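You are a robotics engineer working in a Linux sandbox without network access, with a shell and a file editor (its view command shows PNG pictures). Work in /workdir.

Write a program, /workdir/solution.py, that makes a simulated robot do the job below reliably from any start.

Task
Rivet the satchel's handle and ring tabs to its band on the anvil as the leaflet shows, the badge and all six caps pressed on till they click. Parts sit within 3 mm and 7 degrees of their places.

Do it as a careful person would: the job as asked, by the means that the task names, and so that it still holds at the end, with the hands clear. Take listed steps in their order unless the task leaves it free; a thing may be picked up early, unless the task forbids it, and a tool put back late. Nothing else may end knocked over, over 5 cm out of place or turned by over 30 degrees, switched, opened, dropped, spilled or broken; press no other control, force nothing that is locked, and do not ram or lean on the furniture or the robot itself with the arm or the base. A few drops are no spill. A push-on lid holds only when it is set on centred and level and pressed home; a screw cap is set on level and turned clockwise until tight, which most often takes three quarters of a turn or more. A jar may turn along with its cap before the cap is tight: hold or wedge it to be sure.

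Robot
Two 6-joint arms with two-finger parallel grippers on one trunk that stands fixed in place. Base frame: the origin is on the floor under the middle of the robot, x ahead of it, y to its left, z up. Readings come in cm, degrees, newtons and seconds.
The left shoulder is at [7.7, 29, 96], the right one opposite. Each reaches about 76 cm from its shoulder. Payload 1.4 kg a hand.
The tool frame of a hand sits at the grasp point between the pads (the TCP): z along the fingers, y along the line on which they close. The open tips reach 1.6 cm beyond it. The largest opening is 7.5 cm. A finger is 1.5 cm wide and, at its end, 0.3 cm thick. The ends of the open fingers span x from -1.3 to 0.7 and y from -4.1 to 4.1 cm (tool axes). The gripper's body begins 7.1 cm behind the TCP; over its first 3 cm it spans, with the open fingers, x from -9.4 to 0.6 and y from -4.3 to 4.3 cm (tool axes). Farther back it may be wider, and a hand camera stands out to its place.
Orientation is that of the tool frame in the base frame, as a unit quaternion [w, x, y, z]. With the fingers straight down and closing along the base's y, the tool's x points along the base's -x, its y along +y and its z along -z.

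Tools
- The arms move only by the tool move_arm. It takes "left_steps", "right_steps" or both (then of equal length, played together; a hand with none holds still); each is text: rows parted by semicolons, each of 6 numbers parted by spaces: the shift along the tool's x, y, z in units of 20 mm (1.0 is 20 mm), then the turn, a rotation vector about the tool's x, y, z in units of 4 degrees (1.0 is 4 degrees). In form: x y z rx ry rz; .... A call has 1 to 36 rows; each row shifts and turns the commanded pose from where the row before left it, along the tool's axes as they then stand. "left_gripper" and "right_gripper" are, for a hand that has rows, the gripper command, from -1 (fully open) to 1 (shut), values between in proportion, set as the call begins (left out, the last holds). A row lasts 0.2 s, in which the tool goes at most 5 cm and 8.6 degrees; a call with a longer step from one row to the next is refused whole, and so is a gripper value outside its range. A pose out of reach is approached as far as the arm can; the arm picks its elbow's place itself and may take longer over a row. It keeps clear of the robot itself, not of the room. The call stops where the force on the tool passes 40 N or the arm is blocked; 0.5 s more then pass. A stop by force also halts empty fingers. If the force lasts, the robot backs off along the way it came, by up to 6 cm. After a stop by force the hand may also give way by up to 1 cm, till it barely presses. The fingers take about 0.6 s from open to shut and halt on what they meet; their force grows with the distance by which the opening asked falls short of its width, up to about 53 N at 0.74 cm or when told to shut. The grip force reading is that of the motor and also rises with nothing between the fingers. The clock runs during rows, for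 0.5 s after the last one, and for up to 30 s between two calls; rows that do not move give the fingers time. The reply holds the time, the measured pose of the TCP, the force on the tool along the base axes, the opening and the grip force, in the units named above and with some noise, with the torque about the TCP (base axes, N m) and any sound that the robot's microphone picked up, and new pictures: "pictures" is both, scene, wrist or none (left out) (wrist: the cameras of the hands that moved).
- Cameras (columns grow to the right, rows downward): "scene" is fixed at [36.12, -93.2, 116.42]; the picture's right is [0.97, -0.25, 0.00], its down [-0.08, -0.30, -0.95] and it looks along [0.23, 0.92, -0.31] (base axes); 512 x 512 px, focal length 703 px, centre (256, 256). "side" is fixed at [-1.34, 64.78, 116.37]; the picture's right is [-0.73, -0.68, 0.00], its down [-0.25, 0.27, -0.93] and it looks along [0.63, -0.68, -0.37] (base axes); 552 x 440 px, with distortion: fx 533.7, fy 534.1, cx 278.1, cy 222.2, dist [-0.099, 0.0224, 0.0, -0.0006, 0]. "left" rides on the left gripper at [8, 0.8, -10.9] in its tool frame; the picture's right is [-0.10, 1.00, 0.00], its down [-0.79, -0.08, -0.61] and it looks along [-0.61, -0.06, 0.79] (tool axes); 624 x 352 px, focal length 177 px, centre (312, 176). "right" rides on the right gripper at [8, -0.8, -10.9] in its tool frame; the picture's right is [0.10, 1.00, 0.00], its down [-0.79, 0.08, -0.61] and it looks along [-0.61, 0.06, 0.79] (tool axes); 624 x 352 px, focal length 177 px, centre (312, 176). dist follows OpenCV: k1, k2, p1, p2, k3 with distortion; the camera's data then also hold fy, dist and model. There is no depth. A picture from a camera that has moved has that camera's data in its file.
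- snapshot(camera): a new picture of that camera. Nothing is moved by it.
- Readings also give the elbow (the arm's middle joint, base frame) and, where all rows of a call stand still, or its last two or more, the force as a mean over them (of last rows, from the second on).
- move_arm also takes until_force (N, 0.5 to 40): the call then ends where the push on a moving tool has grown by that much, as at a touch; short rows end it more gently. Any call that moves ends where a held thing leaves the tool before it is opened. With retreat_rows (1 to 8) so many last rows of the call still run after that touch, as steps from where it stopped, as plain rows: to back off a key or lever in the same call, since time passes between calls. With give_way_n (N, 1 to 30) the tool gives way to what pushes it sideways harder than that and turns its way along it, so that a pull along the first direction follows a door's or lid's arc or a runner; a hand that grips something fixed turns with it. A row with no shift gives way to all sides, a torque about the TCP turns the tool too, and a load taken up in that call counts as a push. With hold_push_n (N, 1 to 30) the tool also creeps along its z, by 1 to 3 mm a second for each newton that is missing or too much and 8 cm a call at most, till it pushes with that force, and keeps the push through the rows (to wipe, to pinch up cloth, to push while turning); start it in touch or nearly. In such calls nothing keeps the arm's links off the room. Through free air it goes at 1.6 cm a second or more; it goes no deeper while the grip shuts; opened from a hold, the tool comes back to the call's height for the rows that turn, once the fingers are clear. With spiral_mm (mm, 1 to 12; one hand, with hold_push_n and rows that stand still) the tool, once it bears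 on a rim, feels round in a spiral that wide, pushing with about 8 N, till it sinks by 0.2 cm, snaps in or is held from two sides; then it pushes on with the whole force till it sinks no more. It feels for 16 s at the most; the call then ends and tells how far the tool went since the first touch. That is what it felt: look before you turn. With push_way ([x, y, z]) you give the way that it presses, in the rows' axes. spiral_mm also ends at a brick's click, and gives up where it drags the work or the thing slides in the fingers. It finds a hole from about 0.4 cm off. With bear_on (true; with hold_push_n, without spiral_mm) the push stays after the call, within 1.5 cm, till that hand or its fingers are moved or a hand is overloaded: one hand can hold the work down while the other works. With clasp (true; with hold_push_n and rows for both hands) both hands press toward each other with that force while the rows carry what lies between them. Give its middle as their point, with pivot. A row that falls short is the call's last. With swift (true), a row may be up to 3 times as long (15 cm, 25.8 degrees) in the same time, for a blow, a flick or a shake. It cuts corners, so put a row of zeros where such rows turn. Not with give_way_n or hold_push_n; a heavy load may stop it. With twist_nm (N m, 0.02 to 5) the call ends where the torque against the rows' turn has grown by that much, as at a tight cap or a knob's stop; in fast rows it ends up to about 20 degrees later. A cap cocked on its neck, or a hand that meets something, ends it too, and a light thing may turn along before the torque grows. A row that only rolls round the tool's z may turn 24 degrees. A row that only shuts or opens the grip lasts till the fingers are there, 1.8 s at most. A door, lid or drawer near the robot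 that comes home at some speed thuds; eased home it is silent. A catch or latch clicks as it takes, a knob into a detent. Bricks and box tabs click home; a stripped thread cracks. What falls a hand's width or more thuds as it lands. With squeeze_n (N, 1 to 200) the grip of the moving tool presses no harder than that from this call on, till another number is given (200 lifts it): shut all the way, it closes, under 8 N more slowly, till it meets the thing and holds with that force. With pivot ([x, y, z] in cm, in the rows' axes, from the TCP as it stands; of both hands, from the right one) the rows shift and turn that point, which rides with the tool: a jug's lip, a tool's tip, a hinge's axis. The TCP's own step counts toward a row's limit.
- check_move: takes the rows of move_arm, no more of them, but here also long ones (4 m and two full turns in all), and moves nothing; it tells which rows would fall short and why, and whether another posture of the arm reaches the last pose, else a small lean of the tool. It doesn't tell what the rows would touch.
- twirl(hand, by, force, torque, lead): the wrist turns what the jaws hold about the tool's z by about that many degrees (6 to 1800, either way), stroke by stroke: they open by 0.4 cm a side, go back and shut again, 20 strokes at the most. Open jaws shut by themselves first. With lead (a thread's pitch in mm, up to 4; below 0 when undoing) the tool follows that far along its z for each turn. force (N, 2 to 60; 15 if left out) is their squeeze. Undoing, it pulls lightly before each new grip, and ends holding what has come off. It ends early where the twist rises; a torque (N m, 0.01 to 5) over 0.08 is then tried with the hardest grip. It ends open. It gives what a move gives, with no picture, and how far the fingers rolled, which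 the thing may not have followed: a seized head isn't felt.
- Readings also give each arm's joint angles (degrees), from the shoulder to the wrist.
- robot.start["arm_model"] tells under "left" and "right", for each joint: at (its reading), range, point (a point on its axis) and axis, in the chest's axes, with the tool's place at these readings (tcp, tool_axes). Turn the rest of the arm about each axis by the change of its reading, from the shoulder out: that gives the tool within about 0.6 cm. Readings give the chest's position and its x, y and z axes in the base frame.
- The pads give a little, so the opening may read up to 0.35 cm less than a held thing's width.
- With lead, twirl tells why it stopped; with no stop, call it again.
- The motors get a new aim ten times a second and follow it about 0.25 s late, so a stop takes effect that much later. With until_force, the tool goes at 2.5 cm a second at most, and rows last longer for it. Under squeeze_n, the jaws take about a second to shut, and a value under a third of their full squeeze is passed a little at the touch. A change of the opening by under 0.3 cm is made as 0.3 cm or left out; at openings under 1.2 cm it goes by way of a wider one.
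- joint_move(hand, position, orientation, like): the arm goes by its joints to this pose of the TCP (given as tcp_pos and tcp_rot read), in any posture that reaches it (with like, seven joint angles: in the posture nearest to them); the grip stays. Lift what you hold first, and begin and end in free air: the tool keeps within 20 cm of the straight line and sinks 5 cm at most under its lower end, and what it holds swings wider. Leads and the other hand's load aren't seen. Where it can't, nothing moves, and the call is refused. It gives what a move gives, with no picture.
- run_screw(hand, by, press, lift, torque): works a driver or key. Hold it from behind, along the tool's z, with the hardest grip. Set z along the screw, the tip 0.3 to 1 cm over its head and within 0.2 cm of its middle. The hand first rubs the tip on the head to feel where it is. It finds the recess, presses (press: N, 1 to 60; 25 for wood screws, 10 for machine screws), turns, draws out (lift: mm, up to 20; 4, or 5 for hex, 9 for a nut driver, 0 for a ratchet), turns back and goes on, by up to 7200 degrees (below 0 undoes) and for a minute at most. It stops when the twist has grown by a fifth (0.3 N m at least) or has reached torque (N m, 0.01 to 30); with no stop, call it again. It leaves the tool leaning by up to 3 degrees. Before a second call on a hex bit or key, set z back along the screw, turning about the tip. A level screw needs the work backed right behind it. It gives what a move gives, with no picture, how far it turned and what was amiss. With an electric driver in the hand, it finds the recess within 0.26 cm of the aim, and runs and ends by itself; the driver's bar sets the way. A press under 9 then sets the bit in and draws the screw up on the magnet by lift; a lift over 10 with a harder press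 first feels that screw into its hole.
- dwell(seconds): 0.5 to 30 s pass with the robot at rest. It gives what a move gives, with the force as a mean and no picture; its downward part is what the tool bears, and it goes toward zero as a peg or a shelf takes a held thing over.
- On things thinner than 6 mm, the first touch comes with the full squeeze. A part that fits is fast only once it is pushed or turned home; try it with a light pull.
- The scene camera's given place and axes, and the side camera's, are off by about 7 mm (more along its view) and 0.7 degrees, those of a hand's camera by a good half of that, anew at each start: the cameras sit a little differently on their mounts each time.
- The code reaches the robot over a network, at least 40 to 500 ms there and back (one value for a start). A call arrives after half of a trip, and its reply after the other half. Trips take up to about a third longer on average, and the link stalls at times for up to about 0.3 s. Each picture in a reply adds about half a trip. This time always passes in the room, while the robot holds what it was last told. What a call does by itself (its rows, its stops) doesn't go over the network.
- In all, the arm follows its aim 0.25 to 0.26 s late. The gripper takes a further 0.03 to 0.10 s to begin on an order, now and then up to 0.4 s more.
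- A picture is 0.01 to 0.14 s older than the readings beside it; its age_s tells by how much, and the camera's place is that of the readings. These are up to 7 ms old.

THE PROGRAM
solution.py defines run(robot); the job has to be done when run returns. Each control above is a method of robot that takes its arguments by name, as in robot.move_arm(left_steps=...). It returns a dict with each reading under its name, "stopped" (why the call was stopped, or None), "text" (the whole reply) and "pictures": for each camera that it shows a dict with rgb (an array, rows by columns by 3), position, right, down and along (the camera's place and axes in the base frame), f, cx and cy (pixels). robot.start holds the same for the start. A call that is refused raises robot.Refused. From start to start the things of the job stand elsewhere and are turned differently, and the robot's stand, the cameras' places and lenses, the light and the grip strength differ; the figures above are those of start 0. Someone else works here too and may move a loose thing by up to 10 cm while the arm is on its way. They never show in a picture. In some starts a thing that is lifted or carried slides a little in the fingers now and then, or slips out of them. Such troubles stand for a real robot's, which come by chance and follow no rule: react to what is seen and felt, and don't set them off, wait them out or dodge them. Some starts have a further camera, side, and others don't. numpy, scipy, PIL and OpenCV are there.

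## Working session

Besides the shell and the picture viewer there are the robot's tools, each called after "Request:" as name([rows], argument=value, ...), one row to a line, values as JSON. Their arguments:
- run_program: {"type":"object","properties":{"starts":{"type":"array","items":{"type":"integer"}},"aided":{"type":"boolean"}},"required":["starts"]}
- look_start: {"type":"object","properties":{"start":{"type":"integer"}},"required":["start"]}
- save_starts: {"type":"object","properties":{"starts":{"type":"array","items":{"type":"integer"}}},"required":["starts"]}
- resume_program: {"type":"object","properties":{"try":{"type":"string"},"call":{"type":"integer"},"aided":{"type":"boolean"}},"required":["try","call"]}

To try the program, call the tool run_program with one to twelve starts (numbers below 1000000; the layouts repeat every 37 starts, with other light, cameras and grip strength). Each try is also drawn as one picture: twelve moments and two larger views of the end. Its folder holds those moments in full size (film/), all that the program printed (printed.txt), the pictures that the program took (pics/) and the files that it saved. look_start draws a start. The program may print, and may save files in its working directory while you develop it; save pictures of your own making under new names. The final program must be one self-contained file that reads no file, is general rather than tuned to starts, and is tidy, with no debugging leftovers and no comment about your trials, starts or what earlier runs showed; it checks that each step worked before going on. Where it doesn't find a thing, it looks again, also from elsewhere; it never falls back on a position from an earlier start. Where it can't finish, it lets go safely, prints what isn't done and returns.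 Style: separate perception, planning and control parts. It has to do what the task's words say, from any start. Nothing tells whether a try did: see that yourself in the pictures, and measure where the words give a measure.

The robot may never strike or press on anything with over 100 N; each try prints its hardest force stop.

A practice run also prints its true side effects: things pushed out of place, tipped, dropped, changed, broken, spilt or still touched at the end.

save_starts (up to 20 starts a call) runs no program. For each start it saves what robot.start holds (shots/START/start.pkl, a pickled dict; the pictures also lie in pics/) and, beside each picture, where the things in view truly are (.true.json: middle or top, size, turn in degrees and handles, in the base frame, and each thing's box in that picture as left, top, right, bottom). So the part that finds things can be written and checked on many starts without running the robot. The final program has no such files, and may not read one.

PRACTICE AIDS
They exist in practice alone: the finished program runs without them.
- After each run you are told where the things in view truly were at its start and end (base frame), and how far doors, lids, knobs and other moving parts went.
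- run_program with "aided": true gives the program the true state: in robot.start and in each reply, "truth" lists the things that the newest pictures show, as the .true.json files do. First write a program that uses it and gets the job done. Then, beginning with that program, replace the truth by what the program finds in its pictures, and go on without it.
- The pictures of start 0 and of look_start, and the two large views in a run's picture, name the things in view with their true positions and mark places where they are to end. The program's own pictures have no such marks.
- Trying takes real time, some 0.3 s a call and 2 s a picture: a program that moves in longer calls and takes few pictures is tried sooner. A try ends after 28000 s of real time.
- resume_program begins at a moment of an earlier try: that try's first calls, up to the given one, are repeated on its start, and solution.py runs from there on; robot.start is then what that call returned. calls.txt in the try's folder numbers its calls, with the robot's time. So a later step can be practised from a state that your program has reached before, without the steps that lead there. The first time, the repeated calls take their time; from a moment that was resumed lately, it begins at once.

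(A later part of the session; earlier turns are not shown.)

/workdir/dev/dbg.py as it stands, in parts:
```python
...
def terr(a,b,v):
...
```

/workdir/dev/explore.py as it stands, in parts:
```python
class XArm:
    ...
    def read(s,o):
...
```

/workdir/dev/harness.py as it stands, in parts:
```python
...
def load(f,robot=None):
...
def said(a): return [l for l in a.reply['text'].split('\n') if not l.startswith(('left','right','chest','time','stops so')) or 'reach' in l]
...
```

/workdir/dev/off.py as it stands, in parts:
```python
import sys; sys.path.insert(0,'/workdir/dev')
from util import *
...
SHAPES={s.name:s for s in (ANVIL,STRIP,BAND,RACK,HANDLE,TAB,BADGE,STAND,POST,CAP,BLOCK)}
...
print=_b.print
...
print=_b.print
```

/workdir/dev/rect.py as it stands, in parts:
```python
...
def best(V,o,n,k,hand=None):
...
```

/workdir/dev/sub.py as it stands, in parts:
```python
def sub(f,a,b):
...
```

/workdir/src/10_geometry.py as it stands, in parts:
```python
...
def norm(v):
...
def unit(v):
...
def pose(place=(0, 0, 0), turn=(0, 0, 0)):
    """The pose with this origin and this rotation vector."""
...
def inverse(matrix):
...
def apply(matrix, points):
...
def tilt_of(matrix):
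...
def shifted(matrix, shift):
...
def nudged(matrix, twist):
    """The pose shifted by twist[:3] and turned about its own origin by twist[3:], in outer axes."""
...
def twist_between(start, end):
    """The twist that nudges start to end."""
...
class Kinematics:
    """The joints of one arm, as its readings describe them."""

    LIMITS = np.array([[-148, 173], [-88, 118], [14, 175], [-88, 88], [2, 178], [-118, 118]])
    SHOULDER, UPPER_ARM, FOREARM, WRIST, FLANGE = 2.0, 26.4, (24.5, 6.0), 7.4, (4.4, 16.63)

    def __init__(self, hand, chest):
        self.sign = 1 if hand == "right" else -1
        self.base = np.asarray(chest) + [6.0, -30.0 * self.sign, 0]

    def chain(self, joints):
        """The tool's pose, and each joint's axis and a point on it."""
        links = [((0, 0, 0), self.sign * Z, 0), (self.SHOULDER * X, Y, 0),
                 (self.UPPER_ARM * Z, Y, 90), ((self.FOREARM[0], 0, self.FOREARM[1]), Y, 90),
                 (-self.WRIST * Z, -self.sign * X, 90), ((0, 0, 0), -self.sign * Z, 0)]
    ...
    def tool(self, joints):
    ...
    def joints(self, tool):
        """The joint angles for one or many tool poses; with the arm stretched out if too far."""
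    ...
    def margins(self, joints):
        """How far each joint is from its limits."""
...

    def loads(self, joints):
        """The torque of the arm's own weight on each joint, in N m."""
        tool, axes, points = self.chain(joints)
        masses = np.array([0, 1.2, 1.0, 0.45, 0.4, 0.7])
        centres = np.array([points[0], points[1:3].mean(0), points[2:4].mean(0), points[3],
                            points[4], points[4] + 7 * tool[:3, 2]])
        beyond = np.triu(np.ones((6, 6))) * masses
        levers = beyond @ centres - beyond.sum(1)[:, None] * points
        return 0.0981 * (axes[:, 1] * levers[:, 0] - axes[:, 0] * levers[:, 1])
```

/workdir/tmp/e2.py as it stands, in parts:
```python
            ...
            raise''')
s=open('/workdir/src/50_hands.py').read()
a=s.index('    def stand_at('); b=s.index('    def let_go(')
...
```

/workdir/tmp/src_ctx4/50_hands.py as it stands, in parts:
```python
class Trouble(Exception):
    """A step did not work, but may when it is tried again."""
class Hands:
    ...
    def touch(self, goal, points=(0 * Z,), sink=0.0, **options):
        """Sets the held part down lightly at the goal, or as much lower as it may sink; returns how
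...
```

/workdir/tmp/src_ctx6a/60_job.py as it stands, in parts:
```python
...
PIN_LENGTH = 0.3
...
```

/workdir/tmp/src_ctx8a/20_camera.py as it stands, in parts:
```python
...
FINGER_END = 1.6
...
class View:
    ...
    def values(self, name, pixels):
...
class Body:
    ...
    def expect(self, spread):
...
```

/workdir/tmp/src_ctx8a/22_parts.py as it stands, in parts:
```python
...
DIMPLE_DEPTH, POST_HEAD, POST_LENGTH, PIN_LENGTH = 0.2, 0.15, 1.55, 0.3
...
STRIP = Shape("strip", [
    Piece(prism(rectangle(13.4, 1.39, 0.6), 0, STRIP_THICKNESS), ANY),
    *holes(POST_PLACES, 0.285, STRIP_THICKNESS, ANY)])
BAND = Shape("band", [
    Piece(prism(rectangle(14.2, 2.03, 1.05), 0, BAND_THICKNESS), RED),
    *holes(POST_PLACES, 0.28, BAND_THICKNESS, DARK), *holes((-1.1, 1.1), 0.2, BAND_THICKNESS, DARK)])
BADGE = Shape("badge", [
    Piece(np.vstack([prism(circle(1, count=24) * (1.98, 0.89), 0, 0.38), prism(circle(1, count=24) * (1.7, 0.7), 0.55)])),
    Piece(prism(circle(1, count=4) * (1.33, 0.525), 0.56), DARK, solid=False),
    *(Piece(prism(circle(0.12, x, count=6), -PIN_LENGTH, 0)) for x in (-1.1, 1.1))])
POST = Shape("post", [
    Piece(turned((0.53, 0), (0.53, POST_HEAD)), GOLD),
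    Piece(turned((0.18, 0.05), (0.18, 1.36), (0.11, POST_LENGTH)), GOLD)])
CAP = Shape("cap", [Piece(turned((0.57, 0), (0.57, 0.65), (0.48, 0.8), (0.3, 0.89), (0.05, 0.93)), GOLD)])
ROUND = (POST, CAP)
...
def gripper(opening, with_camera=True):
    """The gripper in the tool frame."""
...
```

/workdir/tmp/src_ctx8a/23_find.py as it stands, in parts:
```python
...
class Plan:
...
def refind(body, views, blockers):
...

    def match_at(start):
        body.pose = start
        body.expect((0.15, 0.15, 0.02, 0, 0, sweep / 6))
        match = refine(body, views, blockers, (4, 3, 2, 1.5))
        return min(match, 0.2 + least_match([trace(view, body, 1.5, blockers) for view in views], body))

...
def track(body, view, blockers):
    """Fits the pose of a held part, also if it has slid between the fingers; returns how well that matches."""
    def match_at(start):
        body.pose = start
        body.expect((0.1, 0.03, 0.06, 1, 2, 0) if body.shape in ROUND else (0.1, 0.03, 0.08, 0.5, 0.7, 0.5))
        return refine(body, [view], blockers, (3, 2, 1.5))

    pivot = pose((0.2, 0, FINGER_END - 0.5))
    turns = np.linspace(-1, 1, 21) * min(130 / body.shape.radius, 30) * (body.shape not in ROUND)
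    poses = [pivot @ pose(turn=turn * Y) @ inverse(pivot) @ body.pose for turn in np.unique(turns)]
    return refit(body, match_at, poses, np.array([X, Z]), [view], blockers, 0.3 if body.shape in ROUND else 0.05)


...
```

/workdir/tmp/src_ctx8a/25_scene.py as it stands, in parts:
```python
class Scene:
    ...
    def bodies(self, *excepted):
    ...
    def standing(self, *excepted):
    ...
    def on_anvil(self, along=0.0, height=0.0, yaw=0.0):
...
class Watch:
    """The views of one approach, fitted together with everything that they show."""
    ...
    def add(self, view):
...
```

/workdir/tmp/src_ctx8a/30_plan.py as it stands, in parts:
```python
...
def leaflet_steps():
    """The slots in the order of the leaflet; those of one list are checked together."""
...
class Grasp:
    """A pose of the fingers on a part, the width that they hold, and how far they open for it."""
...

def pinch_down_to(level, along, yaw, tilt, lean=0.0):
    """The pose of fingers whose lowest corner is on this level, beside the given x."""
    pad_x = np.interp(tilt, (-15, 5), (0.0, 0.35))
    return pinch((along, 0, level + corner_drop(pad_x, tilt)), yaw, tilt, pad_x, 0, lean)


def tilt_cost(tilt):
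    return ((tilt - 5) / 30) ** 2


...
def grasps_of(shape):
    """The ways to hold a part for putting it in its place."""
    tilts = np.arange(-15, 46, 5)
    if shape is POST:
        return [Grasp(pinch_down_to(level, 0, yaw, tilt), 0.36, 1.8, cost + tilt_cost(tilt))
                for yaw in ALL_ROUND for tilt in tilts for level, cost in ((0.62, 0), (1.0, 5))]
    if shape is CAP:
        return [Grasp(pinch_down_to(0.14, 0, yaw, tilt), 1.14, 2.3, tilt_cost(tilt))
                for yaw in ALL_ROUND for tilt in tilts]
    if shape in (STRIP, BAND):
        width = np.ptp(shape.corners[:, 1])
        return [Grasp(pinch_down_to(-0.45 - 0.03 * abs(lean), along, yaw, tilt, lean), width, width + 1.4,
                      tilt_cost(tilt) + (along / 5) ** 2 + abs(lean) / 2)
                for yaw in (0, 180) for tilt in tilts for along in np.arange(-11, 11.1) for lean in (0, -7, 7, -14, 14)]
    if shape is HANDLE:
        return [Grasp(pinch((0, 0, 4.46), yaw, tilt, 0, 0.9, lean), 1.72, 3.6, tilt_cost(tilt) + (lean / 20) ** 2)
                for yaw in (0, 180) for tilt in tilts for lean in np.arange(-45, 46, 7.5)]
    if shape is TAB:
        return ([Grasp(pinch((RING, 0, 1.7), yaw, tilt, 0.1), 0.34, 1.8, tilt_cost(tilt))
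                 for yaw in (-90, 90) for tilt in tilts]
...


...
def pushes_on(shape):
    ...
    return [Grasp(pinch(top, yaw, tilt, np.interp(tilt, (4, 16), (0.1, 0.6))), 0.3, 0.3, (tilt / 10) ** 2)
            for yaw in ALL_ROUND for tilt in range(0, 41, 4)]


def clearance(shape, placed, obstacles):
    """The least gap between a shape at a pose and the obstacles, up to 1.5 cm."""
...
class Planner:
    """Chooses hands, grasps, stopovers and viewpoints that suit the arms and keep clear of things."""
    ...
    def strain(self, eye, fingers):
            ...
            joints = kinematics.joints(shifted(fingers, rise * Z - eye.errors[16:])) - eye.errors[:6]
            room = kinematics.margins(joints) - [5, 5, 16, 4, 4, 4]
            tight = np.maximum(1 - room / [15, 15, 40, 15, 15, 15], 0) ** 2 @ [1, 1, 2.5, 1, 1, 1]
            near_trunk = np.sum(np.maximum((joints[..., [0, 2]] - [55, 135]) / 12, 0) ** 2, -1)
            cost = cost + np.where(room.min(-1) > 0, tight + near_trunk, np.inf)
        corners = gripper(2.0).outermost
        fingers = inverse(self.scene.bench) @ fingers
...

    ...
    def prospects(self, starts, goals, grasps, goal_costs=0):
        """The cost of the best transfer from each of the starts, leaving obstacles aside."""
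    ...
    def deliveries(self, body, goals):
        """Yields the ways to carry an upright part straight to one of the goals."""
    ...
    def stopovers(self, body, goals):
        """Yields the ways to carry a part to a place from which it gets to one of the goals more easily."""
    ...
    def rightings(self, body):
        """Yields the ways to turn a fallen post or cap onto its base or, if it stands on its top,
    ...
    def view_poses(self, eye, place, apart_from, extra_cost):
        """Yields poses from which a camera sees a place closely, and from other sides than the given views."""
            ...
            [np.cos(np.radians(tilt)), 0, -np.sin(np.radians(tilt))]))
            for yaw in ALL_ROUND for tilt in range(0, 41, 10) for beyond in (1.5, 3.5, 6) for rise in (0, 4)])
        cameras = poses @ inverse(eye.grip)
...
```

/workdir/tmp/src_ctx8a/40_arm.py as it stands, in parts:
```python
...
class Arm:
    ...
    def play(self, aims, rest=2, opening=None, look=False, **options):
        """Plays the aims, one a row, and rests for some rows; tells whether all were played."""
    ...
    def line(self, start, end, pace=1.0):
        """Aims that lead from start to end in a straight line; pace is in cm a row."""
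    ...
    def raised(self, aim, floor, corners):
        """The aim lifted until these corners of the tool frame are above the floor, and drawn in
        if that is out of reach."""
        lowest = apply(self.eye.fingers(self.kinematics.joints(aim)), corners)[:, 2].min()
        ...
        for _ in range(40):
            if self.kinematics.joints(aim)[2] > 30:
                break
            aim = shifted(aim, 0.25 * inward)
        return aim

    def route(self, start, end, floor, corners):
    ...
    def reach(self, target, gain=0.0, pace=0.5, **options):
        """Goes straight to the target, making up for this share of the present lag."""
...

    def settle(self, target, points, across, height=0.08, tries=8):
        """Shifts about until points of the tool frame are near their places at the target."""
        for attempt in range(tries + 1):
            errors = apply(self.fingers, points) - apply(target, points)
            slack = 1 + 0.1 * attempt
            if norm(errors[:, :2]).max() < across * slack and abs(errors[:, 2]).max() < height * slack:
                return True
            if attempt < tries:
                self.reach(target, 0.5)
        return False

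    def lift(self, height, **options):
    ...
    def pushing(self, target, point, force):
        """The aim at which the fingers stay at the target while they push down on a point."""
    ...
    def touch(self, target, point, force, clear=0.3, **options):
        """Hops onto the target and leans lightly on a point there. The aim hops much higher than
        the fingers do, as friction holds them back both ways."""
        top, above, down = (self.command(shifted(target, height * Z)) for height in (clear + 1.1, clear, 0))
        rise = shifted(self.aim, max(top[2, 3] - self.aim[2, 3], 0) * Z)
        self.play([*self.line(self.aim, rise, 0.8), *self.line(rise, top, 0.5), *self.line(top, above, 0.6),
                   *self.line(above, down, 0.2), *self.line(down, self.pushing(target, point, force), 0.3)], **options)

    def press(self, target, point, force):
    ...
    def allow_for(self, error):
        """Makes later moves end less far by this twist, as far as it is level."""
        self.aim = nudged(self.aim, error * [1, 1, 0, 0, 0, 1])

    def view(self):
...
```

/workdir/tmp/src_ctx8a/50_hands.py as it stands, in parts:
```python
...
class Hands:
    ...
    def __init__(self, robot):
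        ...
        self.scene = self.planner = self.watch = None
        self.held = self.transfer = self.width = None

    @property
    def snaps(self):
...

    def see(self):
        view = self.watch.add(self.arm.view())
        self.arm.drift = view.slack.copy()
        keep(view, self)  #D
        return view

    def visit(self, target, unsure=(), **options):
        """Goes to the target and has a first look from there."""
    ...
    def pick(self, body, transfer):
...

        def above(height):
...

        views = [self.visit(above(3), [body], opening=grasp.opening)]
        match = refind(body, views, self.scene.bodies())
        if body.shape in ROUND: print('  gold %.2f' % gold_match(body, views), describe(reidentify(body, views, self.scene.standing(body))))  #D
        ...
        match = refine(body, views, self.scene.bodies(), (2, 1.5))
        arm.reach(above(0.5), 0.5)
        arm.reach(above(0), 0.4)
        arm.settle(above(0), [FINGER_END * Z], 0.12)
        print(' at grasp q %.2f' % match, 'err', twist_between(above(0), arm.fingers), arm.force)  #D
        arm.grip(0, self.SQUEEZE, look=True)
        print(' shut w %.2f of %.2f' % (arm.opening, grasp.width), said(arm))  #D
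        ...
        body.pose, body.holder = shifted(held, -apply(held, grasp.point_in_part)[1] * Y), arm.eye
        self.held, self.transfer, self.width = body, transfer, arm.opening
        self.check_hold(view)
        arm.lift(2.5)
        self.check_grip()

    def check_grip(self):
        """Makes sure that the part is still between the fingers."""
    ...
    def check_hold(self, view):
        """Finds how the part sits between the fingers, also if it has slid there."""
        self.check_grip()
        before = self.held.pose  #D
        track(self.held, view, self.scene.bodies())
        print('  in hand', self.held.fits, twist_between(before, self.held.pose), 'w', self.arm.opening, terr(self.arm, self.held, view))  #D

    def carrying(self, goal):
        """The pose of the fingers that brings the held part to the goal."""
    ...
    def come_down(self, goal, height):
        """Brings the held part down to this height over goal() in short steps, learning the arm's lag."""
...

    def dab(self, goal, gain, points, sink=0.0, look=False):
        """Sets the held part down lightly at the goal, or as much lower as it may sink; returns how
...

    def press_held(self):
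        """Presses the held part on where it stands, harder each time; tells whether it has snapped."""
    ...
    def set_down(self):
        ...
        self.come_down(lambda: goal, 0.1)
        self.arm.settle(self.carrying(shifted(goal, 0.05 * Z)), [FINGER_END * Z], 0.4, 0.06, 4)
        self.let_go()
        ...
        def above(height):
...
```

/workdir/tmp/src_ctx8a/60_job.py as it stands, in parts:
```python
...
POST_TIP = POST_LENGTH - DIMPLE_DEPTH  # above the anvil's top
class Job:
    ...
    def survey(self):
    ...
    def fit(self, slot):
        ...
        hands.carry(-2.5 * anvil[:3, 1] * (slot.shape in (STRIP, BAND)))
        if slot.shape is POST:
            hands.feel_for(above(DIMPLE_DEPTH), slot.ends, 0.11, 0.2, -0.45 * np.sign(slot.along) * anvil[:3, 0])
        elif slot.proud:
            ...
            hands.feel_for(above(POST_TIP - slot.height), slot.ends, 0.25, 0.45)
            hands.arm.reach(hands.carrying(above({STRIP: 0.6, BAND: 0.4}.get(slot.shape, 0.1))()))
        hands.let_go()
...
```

```bash
cd /workdir && python3 - <<'EOF'
import sys; sys.path.insert(0,'/workdir/dev')
from sub import sub
sub('10','''    def loads(self, joints):''','''    def trunk_gap(self, tool):
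        """How far the camera, the gripper and the fingers are from the ledge at the trunk's front."""
        balls = np.array([(8.8, -0.8 * self.sign, -12.2, 1), (-4.2, 0, -8.3, 1), (-1, 0, -1.4, 1)])
        beyond = balls @ tool[..., [0, 2], :].swapaxes(-1, -2) - self.base[[0, 2]] - self.LEDGE
        return np.min(norm(np.maximum(beyond, 0)) + np.minimum(beyond.max(-1), 0) - [2, 8.3, 3.6], -1)

    def loads(self, joints):''')
sub('10','''    SHOULDER, UPPER_ARM, FOREARM, WRIST, FLANGE = 2.0, 26.4, (24.5, 6.0), 7.4, (4.4, 16.63)
''','''    SHOULDER, UPPER_ARM, FOREARM, WRIST, FLANGE = 2.0, 26.4, (24.5, 6.0), 7.4, (4.4, 16.63)
    LEDGE = (9.5, -10.3)  # the x and z of its edge, from the arm's base
''')
sub('30','''            room = kinematics.margins(joints) - [5, 5, 16, 4, 4, 4]
            tight = np.maximum(1 - room / [15, 15, 40, 15, 15, 15], 0) ** 2 @ [1, 1, 2.5, 1, 1, 1]
            near_trunk = np.sum(np.maximum((joints[..., [0, 2]] - [55, 135]) / 12, 0) ** 2, -1)
            cost = cost + np.where(room.min(-1) > 0, tight + near_trunk, np.inf)
''','''            room = kinematics.margins(joints) - [5, 5, 7, 4, 4, 4]
            tight = np.maximum(1 - room / [15, 15, 49, 15, 15, 15], 0) ** 2 @ [1, 1, 3.8, 1, 1, 1]
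            folded = np.sum(np.maximum((joints[..., [0, 2]] - [60, 135]) / 12, 0) ** 2, -1)
            gap = kinematics.trunk_gap(shifted(fingers, rise * Z))
            near_trunk = 4 * np.maximum(1 - gap / 4, 0) ** 2
            cost = cost + np.where((room.min(-1) > 0) & (gap > 0.5), tight + folded + near_trunk, np.inf)
''')
sub('30','''def pinch_down_to(level, along, yaw, tilt, lean=0.0):
    """The pose of fingers whose lowest corner is on this level, beside the given x."""
    pad_x = np.interp(tilt, (-15, 5), (0.0, 0.35))
''','''def pinch_down_to(level, along, yaw, tilt, lean=0.0, pad_x=None):
    """The pose of fingers whose lowest corner is on this level, beside the given x."""
    pad_x = np.interp(tilt, (-15, 5), (0.0, 0.35)) if pad_x is None else pad_x
''')
sub('30','''    tilts = np.arange(-15, 46, 5)
''','''    tilts = np.r_[-34, -30:51:5, 53]
''')
sub('30','''        return [Grasp(pinch_down_to(0.14, 0, yaw, tilt), 1.14, 2.3, tilt_cost(tilt))
                for yaw in ALL_ROUND for tilt in tilts]
''','''        return ([Grasp(pinch_down_to(0.14, 0, yaw, tilt), 1.14, 2.3, tilt_cost(tilt))
                 for yaw in ALL_ROUND for tilt in tilts]
                + [Grasp(pinch_down_to(0.1, 0, yaw, tilt, 0, pad_x), 1.14, 1.9, 3 + tilt_cost(tilt))
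                   for yaw in ALL_ROUND for tilt, pad_x in ((20, -0.4), (30, -0.15), (40, 0.05))])
''')
sub('30','''                for yaw in (0, 180) for tilt in tilts for along in np.arange(-11, 11.1) for lean in (0, -7, 7, -14, 14)]''',
'''                for yaw in (0, 180) for tilt in tilts[4:-1] for along in np.arange(-11, 11.1) for lean in (0, -7, 7, -14, 14)]''')
sub('30','''for lean in np.arange(-45, 46, 7.5)]''','''for lean in np.arange(-60, 61, 7.5)]''')
sub('30','''def tilt_cost(tilt):
    return ((tilt - 5) / 30) ** 2
''','''def tilt_cost(tilt):
    return ((tilt - 5) / 30) ** 2 + max(tilt - 45, -20 - tilt, 0) / 3
''')
sub('30','''for tilt in range(0, 41, 10) for beyond in (1.5, 3.5, 6) for rise in (0, 4)])''','''for tilt in range(-20, 61, 10) for beyond in (1.5, 3.5, 6) for rise in (0, 4)])''')
sub('30','''            for yaw in ALL_ROUND for tilt in range(0, 41, 4)]''','''            for yaw in ALL_ROUND for tilt in range(0, 49, 4)]''')
sub('40','''        """The aim lifted until these corners of the tool frame are above the floor, and drawn in
        if that is out of reach."""''','''        """The aim lifted until these corners of the tool frame are above the floor, drawn in if
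        that is out of reach, and kept off the trunk."""''')
sub('40','''            if self.kinematics.joints(aim)[2] > 30:
                break
            aim = shifted(aim, 0.25 * inward)
        return aim
''','''            if self.kinematics.joints(aim)[2] < 30:
                aim = shifted(aim, 0.25 * inward)
            elif self.kinematics.trunk_gap(aim) < 2:
                aim = shifted(aim, (0.25, 0, 0.15))
            else:
                break
        return aim
''')
sub('40','''        """Shifts about until points of the tool frame are near their places at the target."""
        for attempt in range(tries + 1):
            errors = apply(self.fingers, points) - apply(target, points)
            slack = 1 + 0.1 * attempt
            if norm(errors[:, :2]).max() < across * slack and abs(errors[:, 2]).max() < height * slack:
                return True
            if attempt < tries:
                self.reach(target, 0.5)
        return False
''','''        """Shifts about until the fingertips are near their place at the target, or meet something;
        returns how far they are from there."""
        for attempt in range(tries + 1):
            error = apply(self.fingers, FINGER_END * Z) - apply(target, FINGER_END * Z)
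            slack = 1 + 0.1 * attempt
            near = norm(error[:2]) < across * slack and abs(error[2]) < height * slack
            if near or attempt == tries or norm(self.force) > 7:
                return norm(error)
            self.reach(target, 0.5)
''')
sub('40','def settle(self, target, points, across,','def settle(self, target, across,')
sub('40','''        the fingers do, as friction holds them back both ways."""''','''        the fingers do, as friction holds them back both ways. Tells whether that went smoothly."""''')
sub('40','''        self.play([*self.line(self.aim, rise, 0.8), *self.line(rise, top, 0.5), *self.line(top, above, 0.6),
                   *self.line(above, down, 0.2), *self.line(down, self.pushing(target, point, force), 0.3)], **options)
''','''        return self.play([*self.line(self.aim, rise, 0.8), *self.line(rise, top, 0.5), *self.line(top, above, 0.6),
                          *self.line(above, down, 0.2), *self.line(down, self.pushing(target, point, force), 0.3)],
                         **options)
''')
sub('40','''        """Makes later moves end less far by this twist, as far as it is level."""
        self.aim = nudged(self.aim, error * [1, 1, 0, 0, 0, 1])
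''','''        """Makes later moves end less far by this twist, as far as it is level and small."""
        limits = np.array([0.2, 0.2, 0, 0, 0, 0.6])
        self.aim = nudged(self.aim, np.clip(error, -limits, limits))
''')
sub('23','''    def match_at(start):
        body.pose = start
        body.expect((0.1, 0.03''','''    def match_at(start):
        body.pose = start
        body.expect((0.1, 0.03''')
sub('23','''0.3 if body.shape in ROUND else 0.05)''','''0.3 if body.shape.radius < 2.2 else 0.08)''')

sub('50','''        self.held = self.transfer = self.width = None
''','''        self.held = self.transfer = self.width = None
        self.hold = None  # the pose of the held part in the tool frame since it last slid
''')
sub('50','''    def see(self):
        view = self.watch.add(self.arm.view())
        self.arm.drift = view.slack.copy()
''','''    def see(self, trust=1.0):
        view = self.watch.add(self.arm.view())
        self.arm.drift = self.arm.drift + trust * (view.slack - self.arm.drift)
''')
sub('50','''        views = [self.visit(above(3), [body], opening=grasp.opening)]
''','''        def gap():
            return clearance(gripper(round(grasp.opening, 1)), above(0), self.scene.standing(body))

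        planned_gap = gap()
        views = [self.visit(above(3), [body], opening=grasp.opening)]
''')
sub('50','''        arm.reach(above(0.5), 0.5)
        arm.reach(above(0), 0.4)
        arm.settle(above(0), [FINGER_END * Z], 0.12)
        print(' at grasp q %.2f' % match, 'err', twist_between(above(0), arm.fingers), arm.force)  #D
''','''        if gap() < min(0.05, planned_gap - 0.08):
            raise Trouble("there is no room for the fingers at the %s" % body.shape.name)
        arm.reach(above(0.5), 0.5)
        arm.reach(above(0), 0.4)
        miss = arm.settle(above(0), 0.12)
        print(' at grasp q %.2f' % match, 'err', twist_between(above(0), arm.fingers), arm.force)  #D
        if miss > 0.5:
            raise Trouble("the fingers do not get down to the %s" % body.shape.name)
''')
sub('50','''        self.held, self.transfer, self.width = body, transfer, arm.opening
        self.check_hold(view)
''','''        self.held, self.hold, self.transfer, self.width = body, body.pose, transfer, arm.opening
        self.check_hold(view)
        self.hold = body.pose
''')
sub('50','''        """Finds how the part sits between the fingers, also if it has slid there."""
        self.check_grip()
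        before = self.held.pose  #D
        track(self.held, view, self.scene.bodies())
        print('  in hand', self.held.fits, twist_between(before, self.held.pose), 'w', self.arm.opening, terr(self.arm, self.held, view))  #D
''','''        """Finds how the part sits between the fingers; tells whether it has slid there."""
        self.check_grip()
        body = self.held
        body.pose = self.hold
        track(body, view, self.scene.bodies())
        print('  in hand', body.fits, twist_between(self.hold, body.pose), 'w', self.arm.opening, terr(self.arm, body, view))  #D
        slid = norm(apply(body.pose, body.shape.outermost) - apply(self.hold, body.shape.outermost)).max() > 0.15
        if slid:
            self.hold = body.pose
        return slid
''')
s=open('/workdir/src/50_hands.py').read()
a=s.index('    def dab(self'); b=s.index('    def press_held')
s=s[:a]+'''    def dab(self, goal, gain, sink=0.0):
        """Sets the held part down lightly at the goal, or as much lower as it may sink, and learns
        this share of the miss; tells whether the part came to rest there as it is held."""
        arm, target = self.arm, self.carrying(goal)
        smooth = arm.touch(shifted(target, -sink * Z), goal[:3, 3], self.TOUCH - 4.5 * sink, 0.3 + sink, look=True)
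        miss = twist_between(target, arm.fingers)
        arm.allow_for(gain * miss * smooth)
        self.watch = Watch(self.scene)
        slid = self.check_hold(self.see(0.5))
        print('   dab', miss[:3], 'seen', twist_between(goal, VV[-1].fingers @ self.held.pose), 'h %.2f' % self.height(), arm.force.round(1), *said(arm))  #D
        return smooth and norm(miss[:2]) < 0.6 and not (slid and self.held.shape.radius < 2.2)

    def height(self):
        """How high the held part is by the joints' readings alone, which tell small changes best."""
        return apply(self.arm.eye.fingers(self.arm.joints), self.hold[:3, 3])[2]

    def count_level(self, level):
        """Counts the held part as slid along the line of sight until it is at this height; a picture
        tells least how far off it is."""
        fingers, body = self.arm.fingers, self.held
        rise = level - apply(fingers, body.place)[2]
        ray = unit(apply(fingers, body.place) - (fingers @ inverse(self.arm.eye.grip))[:3, 3])
        shift = ray * np.clip(rise, -0.6, 0.6) * ray[2] / (ray[2] ** 2 + 0.17)
        self.hold = body.pose = shifted(body.pose, (*shift[:2], rise) @ fingers[:3, :3])
        print('   levelled', shift, terr(self.arm, self.held, VV[-1]))  #D

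    def feel_round(self, entry, sink, has_entered, first):
        """Dabs along a stretch of a spiral round entry(); tells whether the held part has entered."""
        for attempt in range(first, first + 8):
            offset = 0.035 * np.sqrt(attempt) * np.array([np.cos(2.4 * attempt), np.sin(2.4 * attempt), 0])
            if not self.dab(shifted(entry(), offset), max(0.25, 0.6 / (1 + 0.5 * (attempt - first))), sink):
                break
            if has_entered():
                print('  DABS', self.held.shape.name, self.arm.hand, attempt + 1)  #D
                return True
        return False

    def thread(self, entry, ends):
        """Feels for the posts' tips at entry() until these ends of the held part are well over them."""
        def has_entered():
            errors = apply(self.arm.fingers @ self.held.pose, ends) - apply(entry(), ends)
            print('    ends', errors.ravel())  #D
            return errors[:, 2].max() < -0.25

        for first in range(0, 32, 8):
            self.come_down(entry, 0.4)
            if self.feel_round(entry, 0.45, has_entered, first):
                return
        raise Trouble("the %s does not go over its posts" % self.held.shape.name)

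    def insert(self, entry, depth):
        """Feels for entry() until the held part sinks by about this depth. A dab beside the entry
        tells first how high the part stands when it has missed."""
        place = entry()[:3, 3]
        outward = unit((place - self.arm.kinematics.base) * [1, 1, 0])
        beside = 0.45 * outward * (1 if outward @ (self.scene.anvil.place - place) > 0.5 else -1)
        for first in range(0, 32, 8):
            self.come_down(lambda: shifted(entry(), beside), 0.4)
            if self.dab(shifted(entry(), beside), 0.6):
                self.count_level(place[2])
                rim = self.height()
                if first == 0 and self.held.shape is BADGE: badge_map(self, entry, rim)  #D
                if self.feel_round(entry, depth + 0.05, lambda: 0.55 < (rim - self.height()) / depth < 2, first):
                    return
        raise Trouble("the %s does not go into its place" % self.held.shape.name)

'''+s[b:]
open('/workdir/src/50_hands.py','w').write(s)
sub('50','''self.arm.settle(self.carrying(shifted(goal, 0.05 * Z)), [FINGER_END * Z], 0.4, 0.06, 4)''','''self.arm.settle(self.carrying(shifted(goal, 0.05 * Z)), 0.4, 0.06, 4)''')
s=open('/workdir/src/60_job.py').read()
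a=s.index('        if slot.shape is POST:\n            hands.feel_for'); b=s.index('            hands.arm.reach(hands.carrying(above({STRIP')
s=s[:a]+'''        if slot.shape in (POST, BADGE, CAP):
            depth = {POST: DIMPLE_DEPTH, BADGE: PIN_LENGTH - slot.proud, CAP: 0.36}[slot.shape]
            hands.insert(above(depth + 0.08 * (slot.shape is CAP)), depth)
            if slot.shape is CAP:
                hands.press_held()
        else:
            hands.thread(above(POST_TIP - slot.height), slot.ends)
'''+s[b:]
open('/workdir/src/60_job.py','w').write(s)
EOF
cat >> dev/dbg.py <<'EOF'
def badge_map(H,entry,rim):
    rng=np.random.default_rng(1); band=[b for b in H.scene.placed if b.shape is BAND][0]
    for k in range(20):
        off=np.r_[rng.uniform(-.16,.16,2),0,0,0,rng.choice([-3,0,0,3])]*(k>3)
        ok=H.dab(nudged(entry(),off),max(.25,.6/(1+.5*k)),.21)
        v=VV[-1]; E=entry(); P=v.fingers@H.held.pose; d=twist_between(E,P); a=unit(v.fingers[:3,0]*[1,1,0]); b=np.cross(a,Z)
        print('  MAP',k,ok,'%.3f %.3f %.1f %.3f'%(d[:3]@a,d[:3]@b,d[5],H.height()-rim),'%.2f'%d[2],band.place[:2].round(2))
        if not ok: break
EOF
python3 - <<'EOF'
exec(open('/workdir/dev/off.py').read())
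print([(s.name,round(s.radius,2)) for s in SHAPES.values()])
for s,run in ((25,'040'),(31,'040'),(16,'040')):
    J=load('/workdir/runs/%s_start%d/end.pkl'%(run,s))['job']; P=J.planner; sc=J.scene
    print('==',s,sc.anvil.place)
    for along in (-12.1,0,12.1):
        print([ (lambda o: o and round(o[0],1))(next(P.view_poses(e,sc.on_anvil(along,.3)[:3,3],[],0),None)) for e in P.eyes],end=' ')
    print()
EOF
cat > tmp/plan.py <<'EOF'
exec(open('/workdir/dev/off.py').read())
import sys,time
from multiprocessing import Pool
def one(d):
    S=load(d+'/survey.pkl'); sc=S['sc']; eyes=list({v.eye:0 for v in S['V']}); P=Planner(sc,eyes); slots=[s for st in leaflet_steps() for s in st]; o=[]
    for b in sc.loose:
        goals=[g for s in slots if s.shape is b.shape for g in s.goals(sc)]
        if tilt_of(b.pose)>35: t=next(P.rightings(b),None); k='R'
        else:
            t=next(P.deliveries(b,goals),None); k='D'
            if t is None or t.cost>9:
                c=t and round(t.cost); t=next(P.stopovers(b,goals),None); k='D%s S'%c
        if t is None or t.cost>9 or 'S' in k: o.append('%s(%.0f,%.0f) %s%s'%(b.shape.name,*b.place[:2],k,t and round(t.cost)))
    for s in slots:
        if s.shape in ROUND:
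            c=P.prospects([pose((35,-15,74)),pose((35,15,74))],s.goals(sc),grasps_of(s.shape)).min()
            if c>4: o.append('slot %s %.1f: %.0f'%(s.shape.name,s.along,c))
    return d.split('_')[1]+': '+'; '.join(o)
with Pool(4) as p:
    for l in p.imap(one,[d for a in sys.argv[1:] for d in sorted(glob.glob('/workdir/runs/'+a))]): print(l)
EOF
nproc; time python3 tmp/plan.py '040_start*'
```

```text
[('anvil', np.float64(15.24)), ('strip', np.float64(13.42)), ('band', np.float64(14.23)), ('rack', np.float64(11.07)), ('handle', np.float64(10.89)), ('ring tab', np.float64(2.21)), ('badge', np.float64(2.0)), ('badge stand', np.float64(3.09)), ('post', np.float64(0.94)), ('cap', np.float64(0.74)), ('rivet block', np.float64(9.94))]
== 25 [57.6  -3.19 74.  ]
[np.float64(1.0), np.float64(0.8)] [np.float64(1.5), np.float64(1.2)] [np.float64(8.9), np.float64(2.3)] 
== 31 [56.4   9.18 74.  ]
[np.float64(1.0), np.float64(0.9)] [np.float64(1.8), np.float64(0.8)] [None, np.float64(0.8)] 
== 16 [36.75  3.64 74.  ]
[np.float64(1.0), np.float64(1.0)] [np.float64(1.2), np.float64(1.5)] [np.float64(1.0), np.float64(2.0)] 
2
start0: cap(68,-25) RNone
start1: 
start13: post(31,-19) D12 S12
start16: 
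start2: multiprocessing.pool.RemoteTraceback: 
"""
Traceback (most recent call last):
  File "/workdir/tmp/plan.py", line 12, in one
    c=t and round(t.cost); t=next(P.stopovers(b,goals),None); k='D%s S'%c
                                  ~~~~~~~~~~~^^^^^^^^^
  File "/workdir/src/30_plan.py", line 266, in stopovers
    return self.transfers(body.pose, rests, grasps, self.scene.standing(body), self.prospects(rests, goals, grasps))
                                                                               ~~~~~~~~~~~~~~^^^^^^^^^^^^^^^^^^^^^^
  File "/workdir/src/30_plan.py", line 229, in prospects
    return np.min([(self.strain(eye, np.array(starts)[:, None] @ holds) + [grasp.cost for grasp in grasps]
                                     ~~~~~~~~~~~~~~~~~~~~~~~~~~^~~~~~~
ValueError: matmul: Input operand 1 has a mismatch in its core dimension 0, with gufunc signature (n?,k),(k,m?)->(n?,m?) (size 4 is different from 1)
"""

The above exception was the direct cause of the following exception:

Traceback (most recent call last):
  File "/workdir/tmp/plan.py", line 20, in <module>
    for l in p.imap(one,[d for a in sys.argv[1:] for d in sorted(glob.glob('/workdir/runs/'+a))]): print(l)
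             ~~~~~~^^^^^^^^^^^^^^^^^^^^^^^^^^^^^^^^^^^^^^^^^^^^^^^^^^^^^^^^^^^^^^^^^^^^^^^^^^^^^^
ValueError: matmul: Input operand 1 has a mismatch in its core dimension 0, with gufunc signature (n?,k),(k,m?)->(n?,m?) (size 4 is different from 1)

real	1m29.184s
user	2m55.814s
sys	0m0.382s
```

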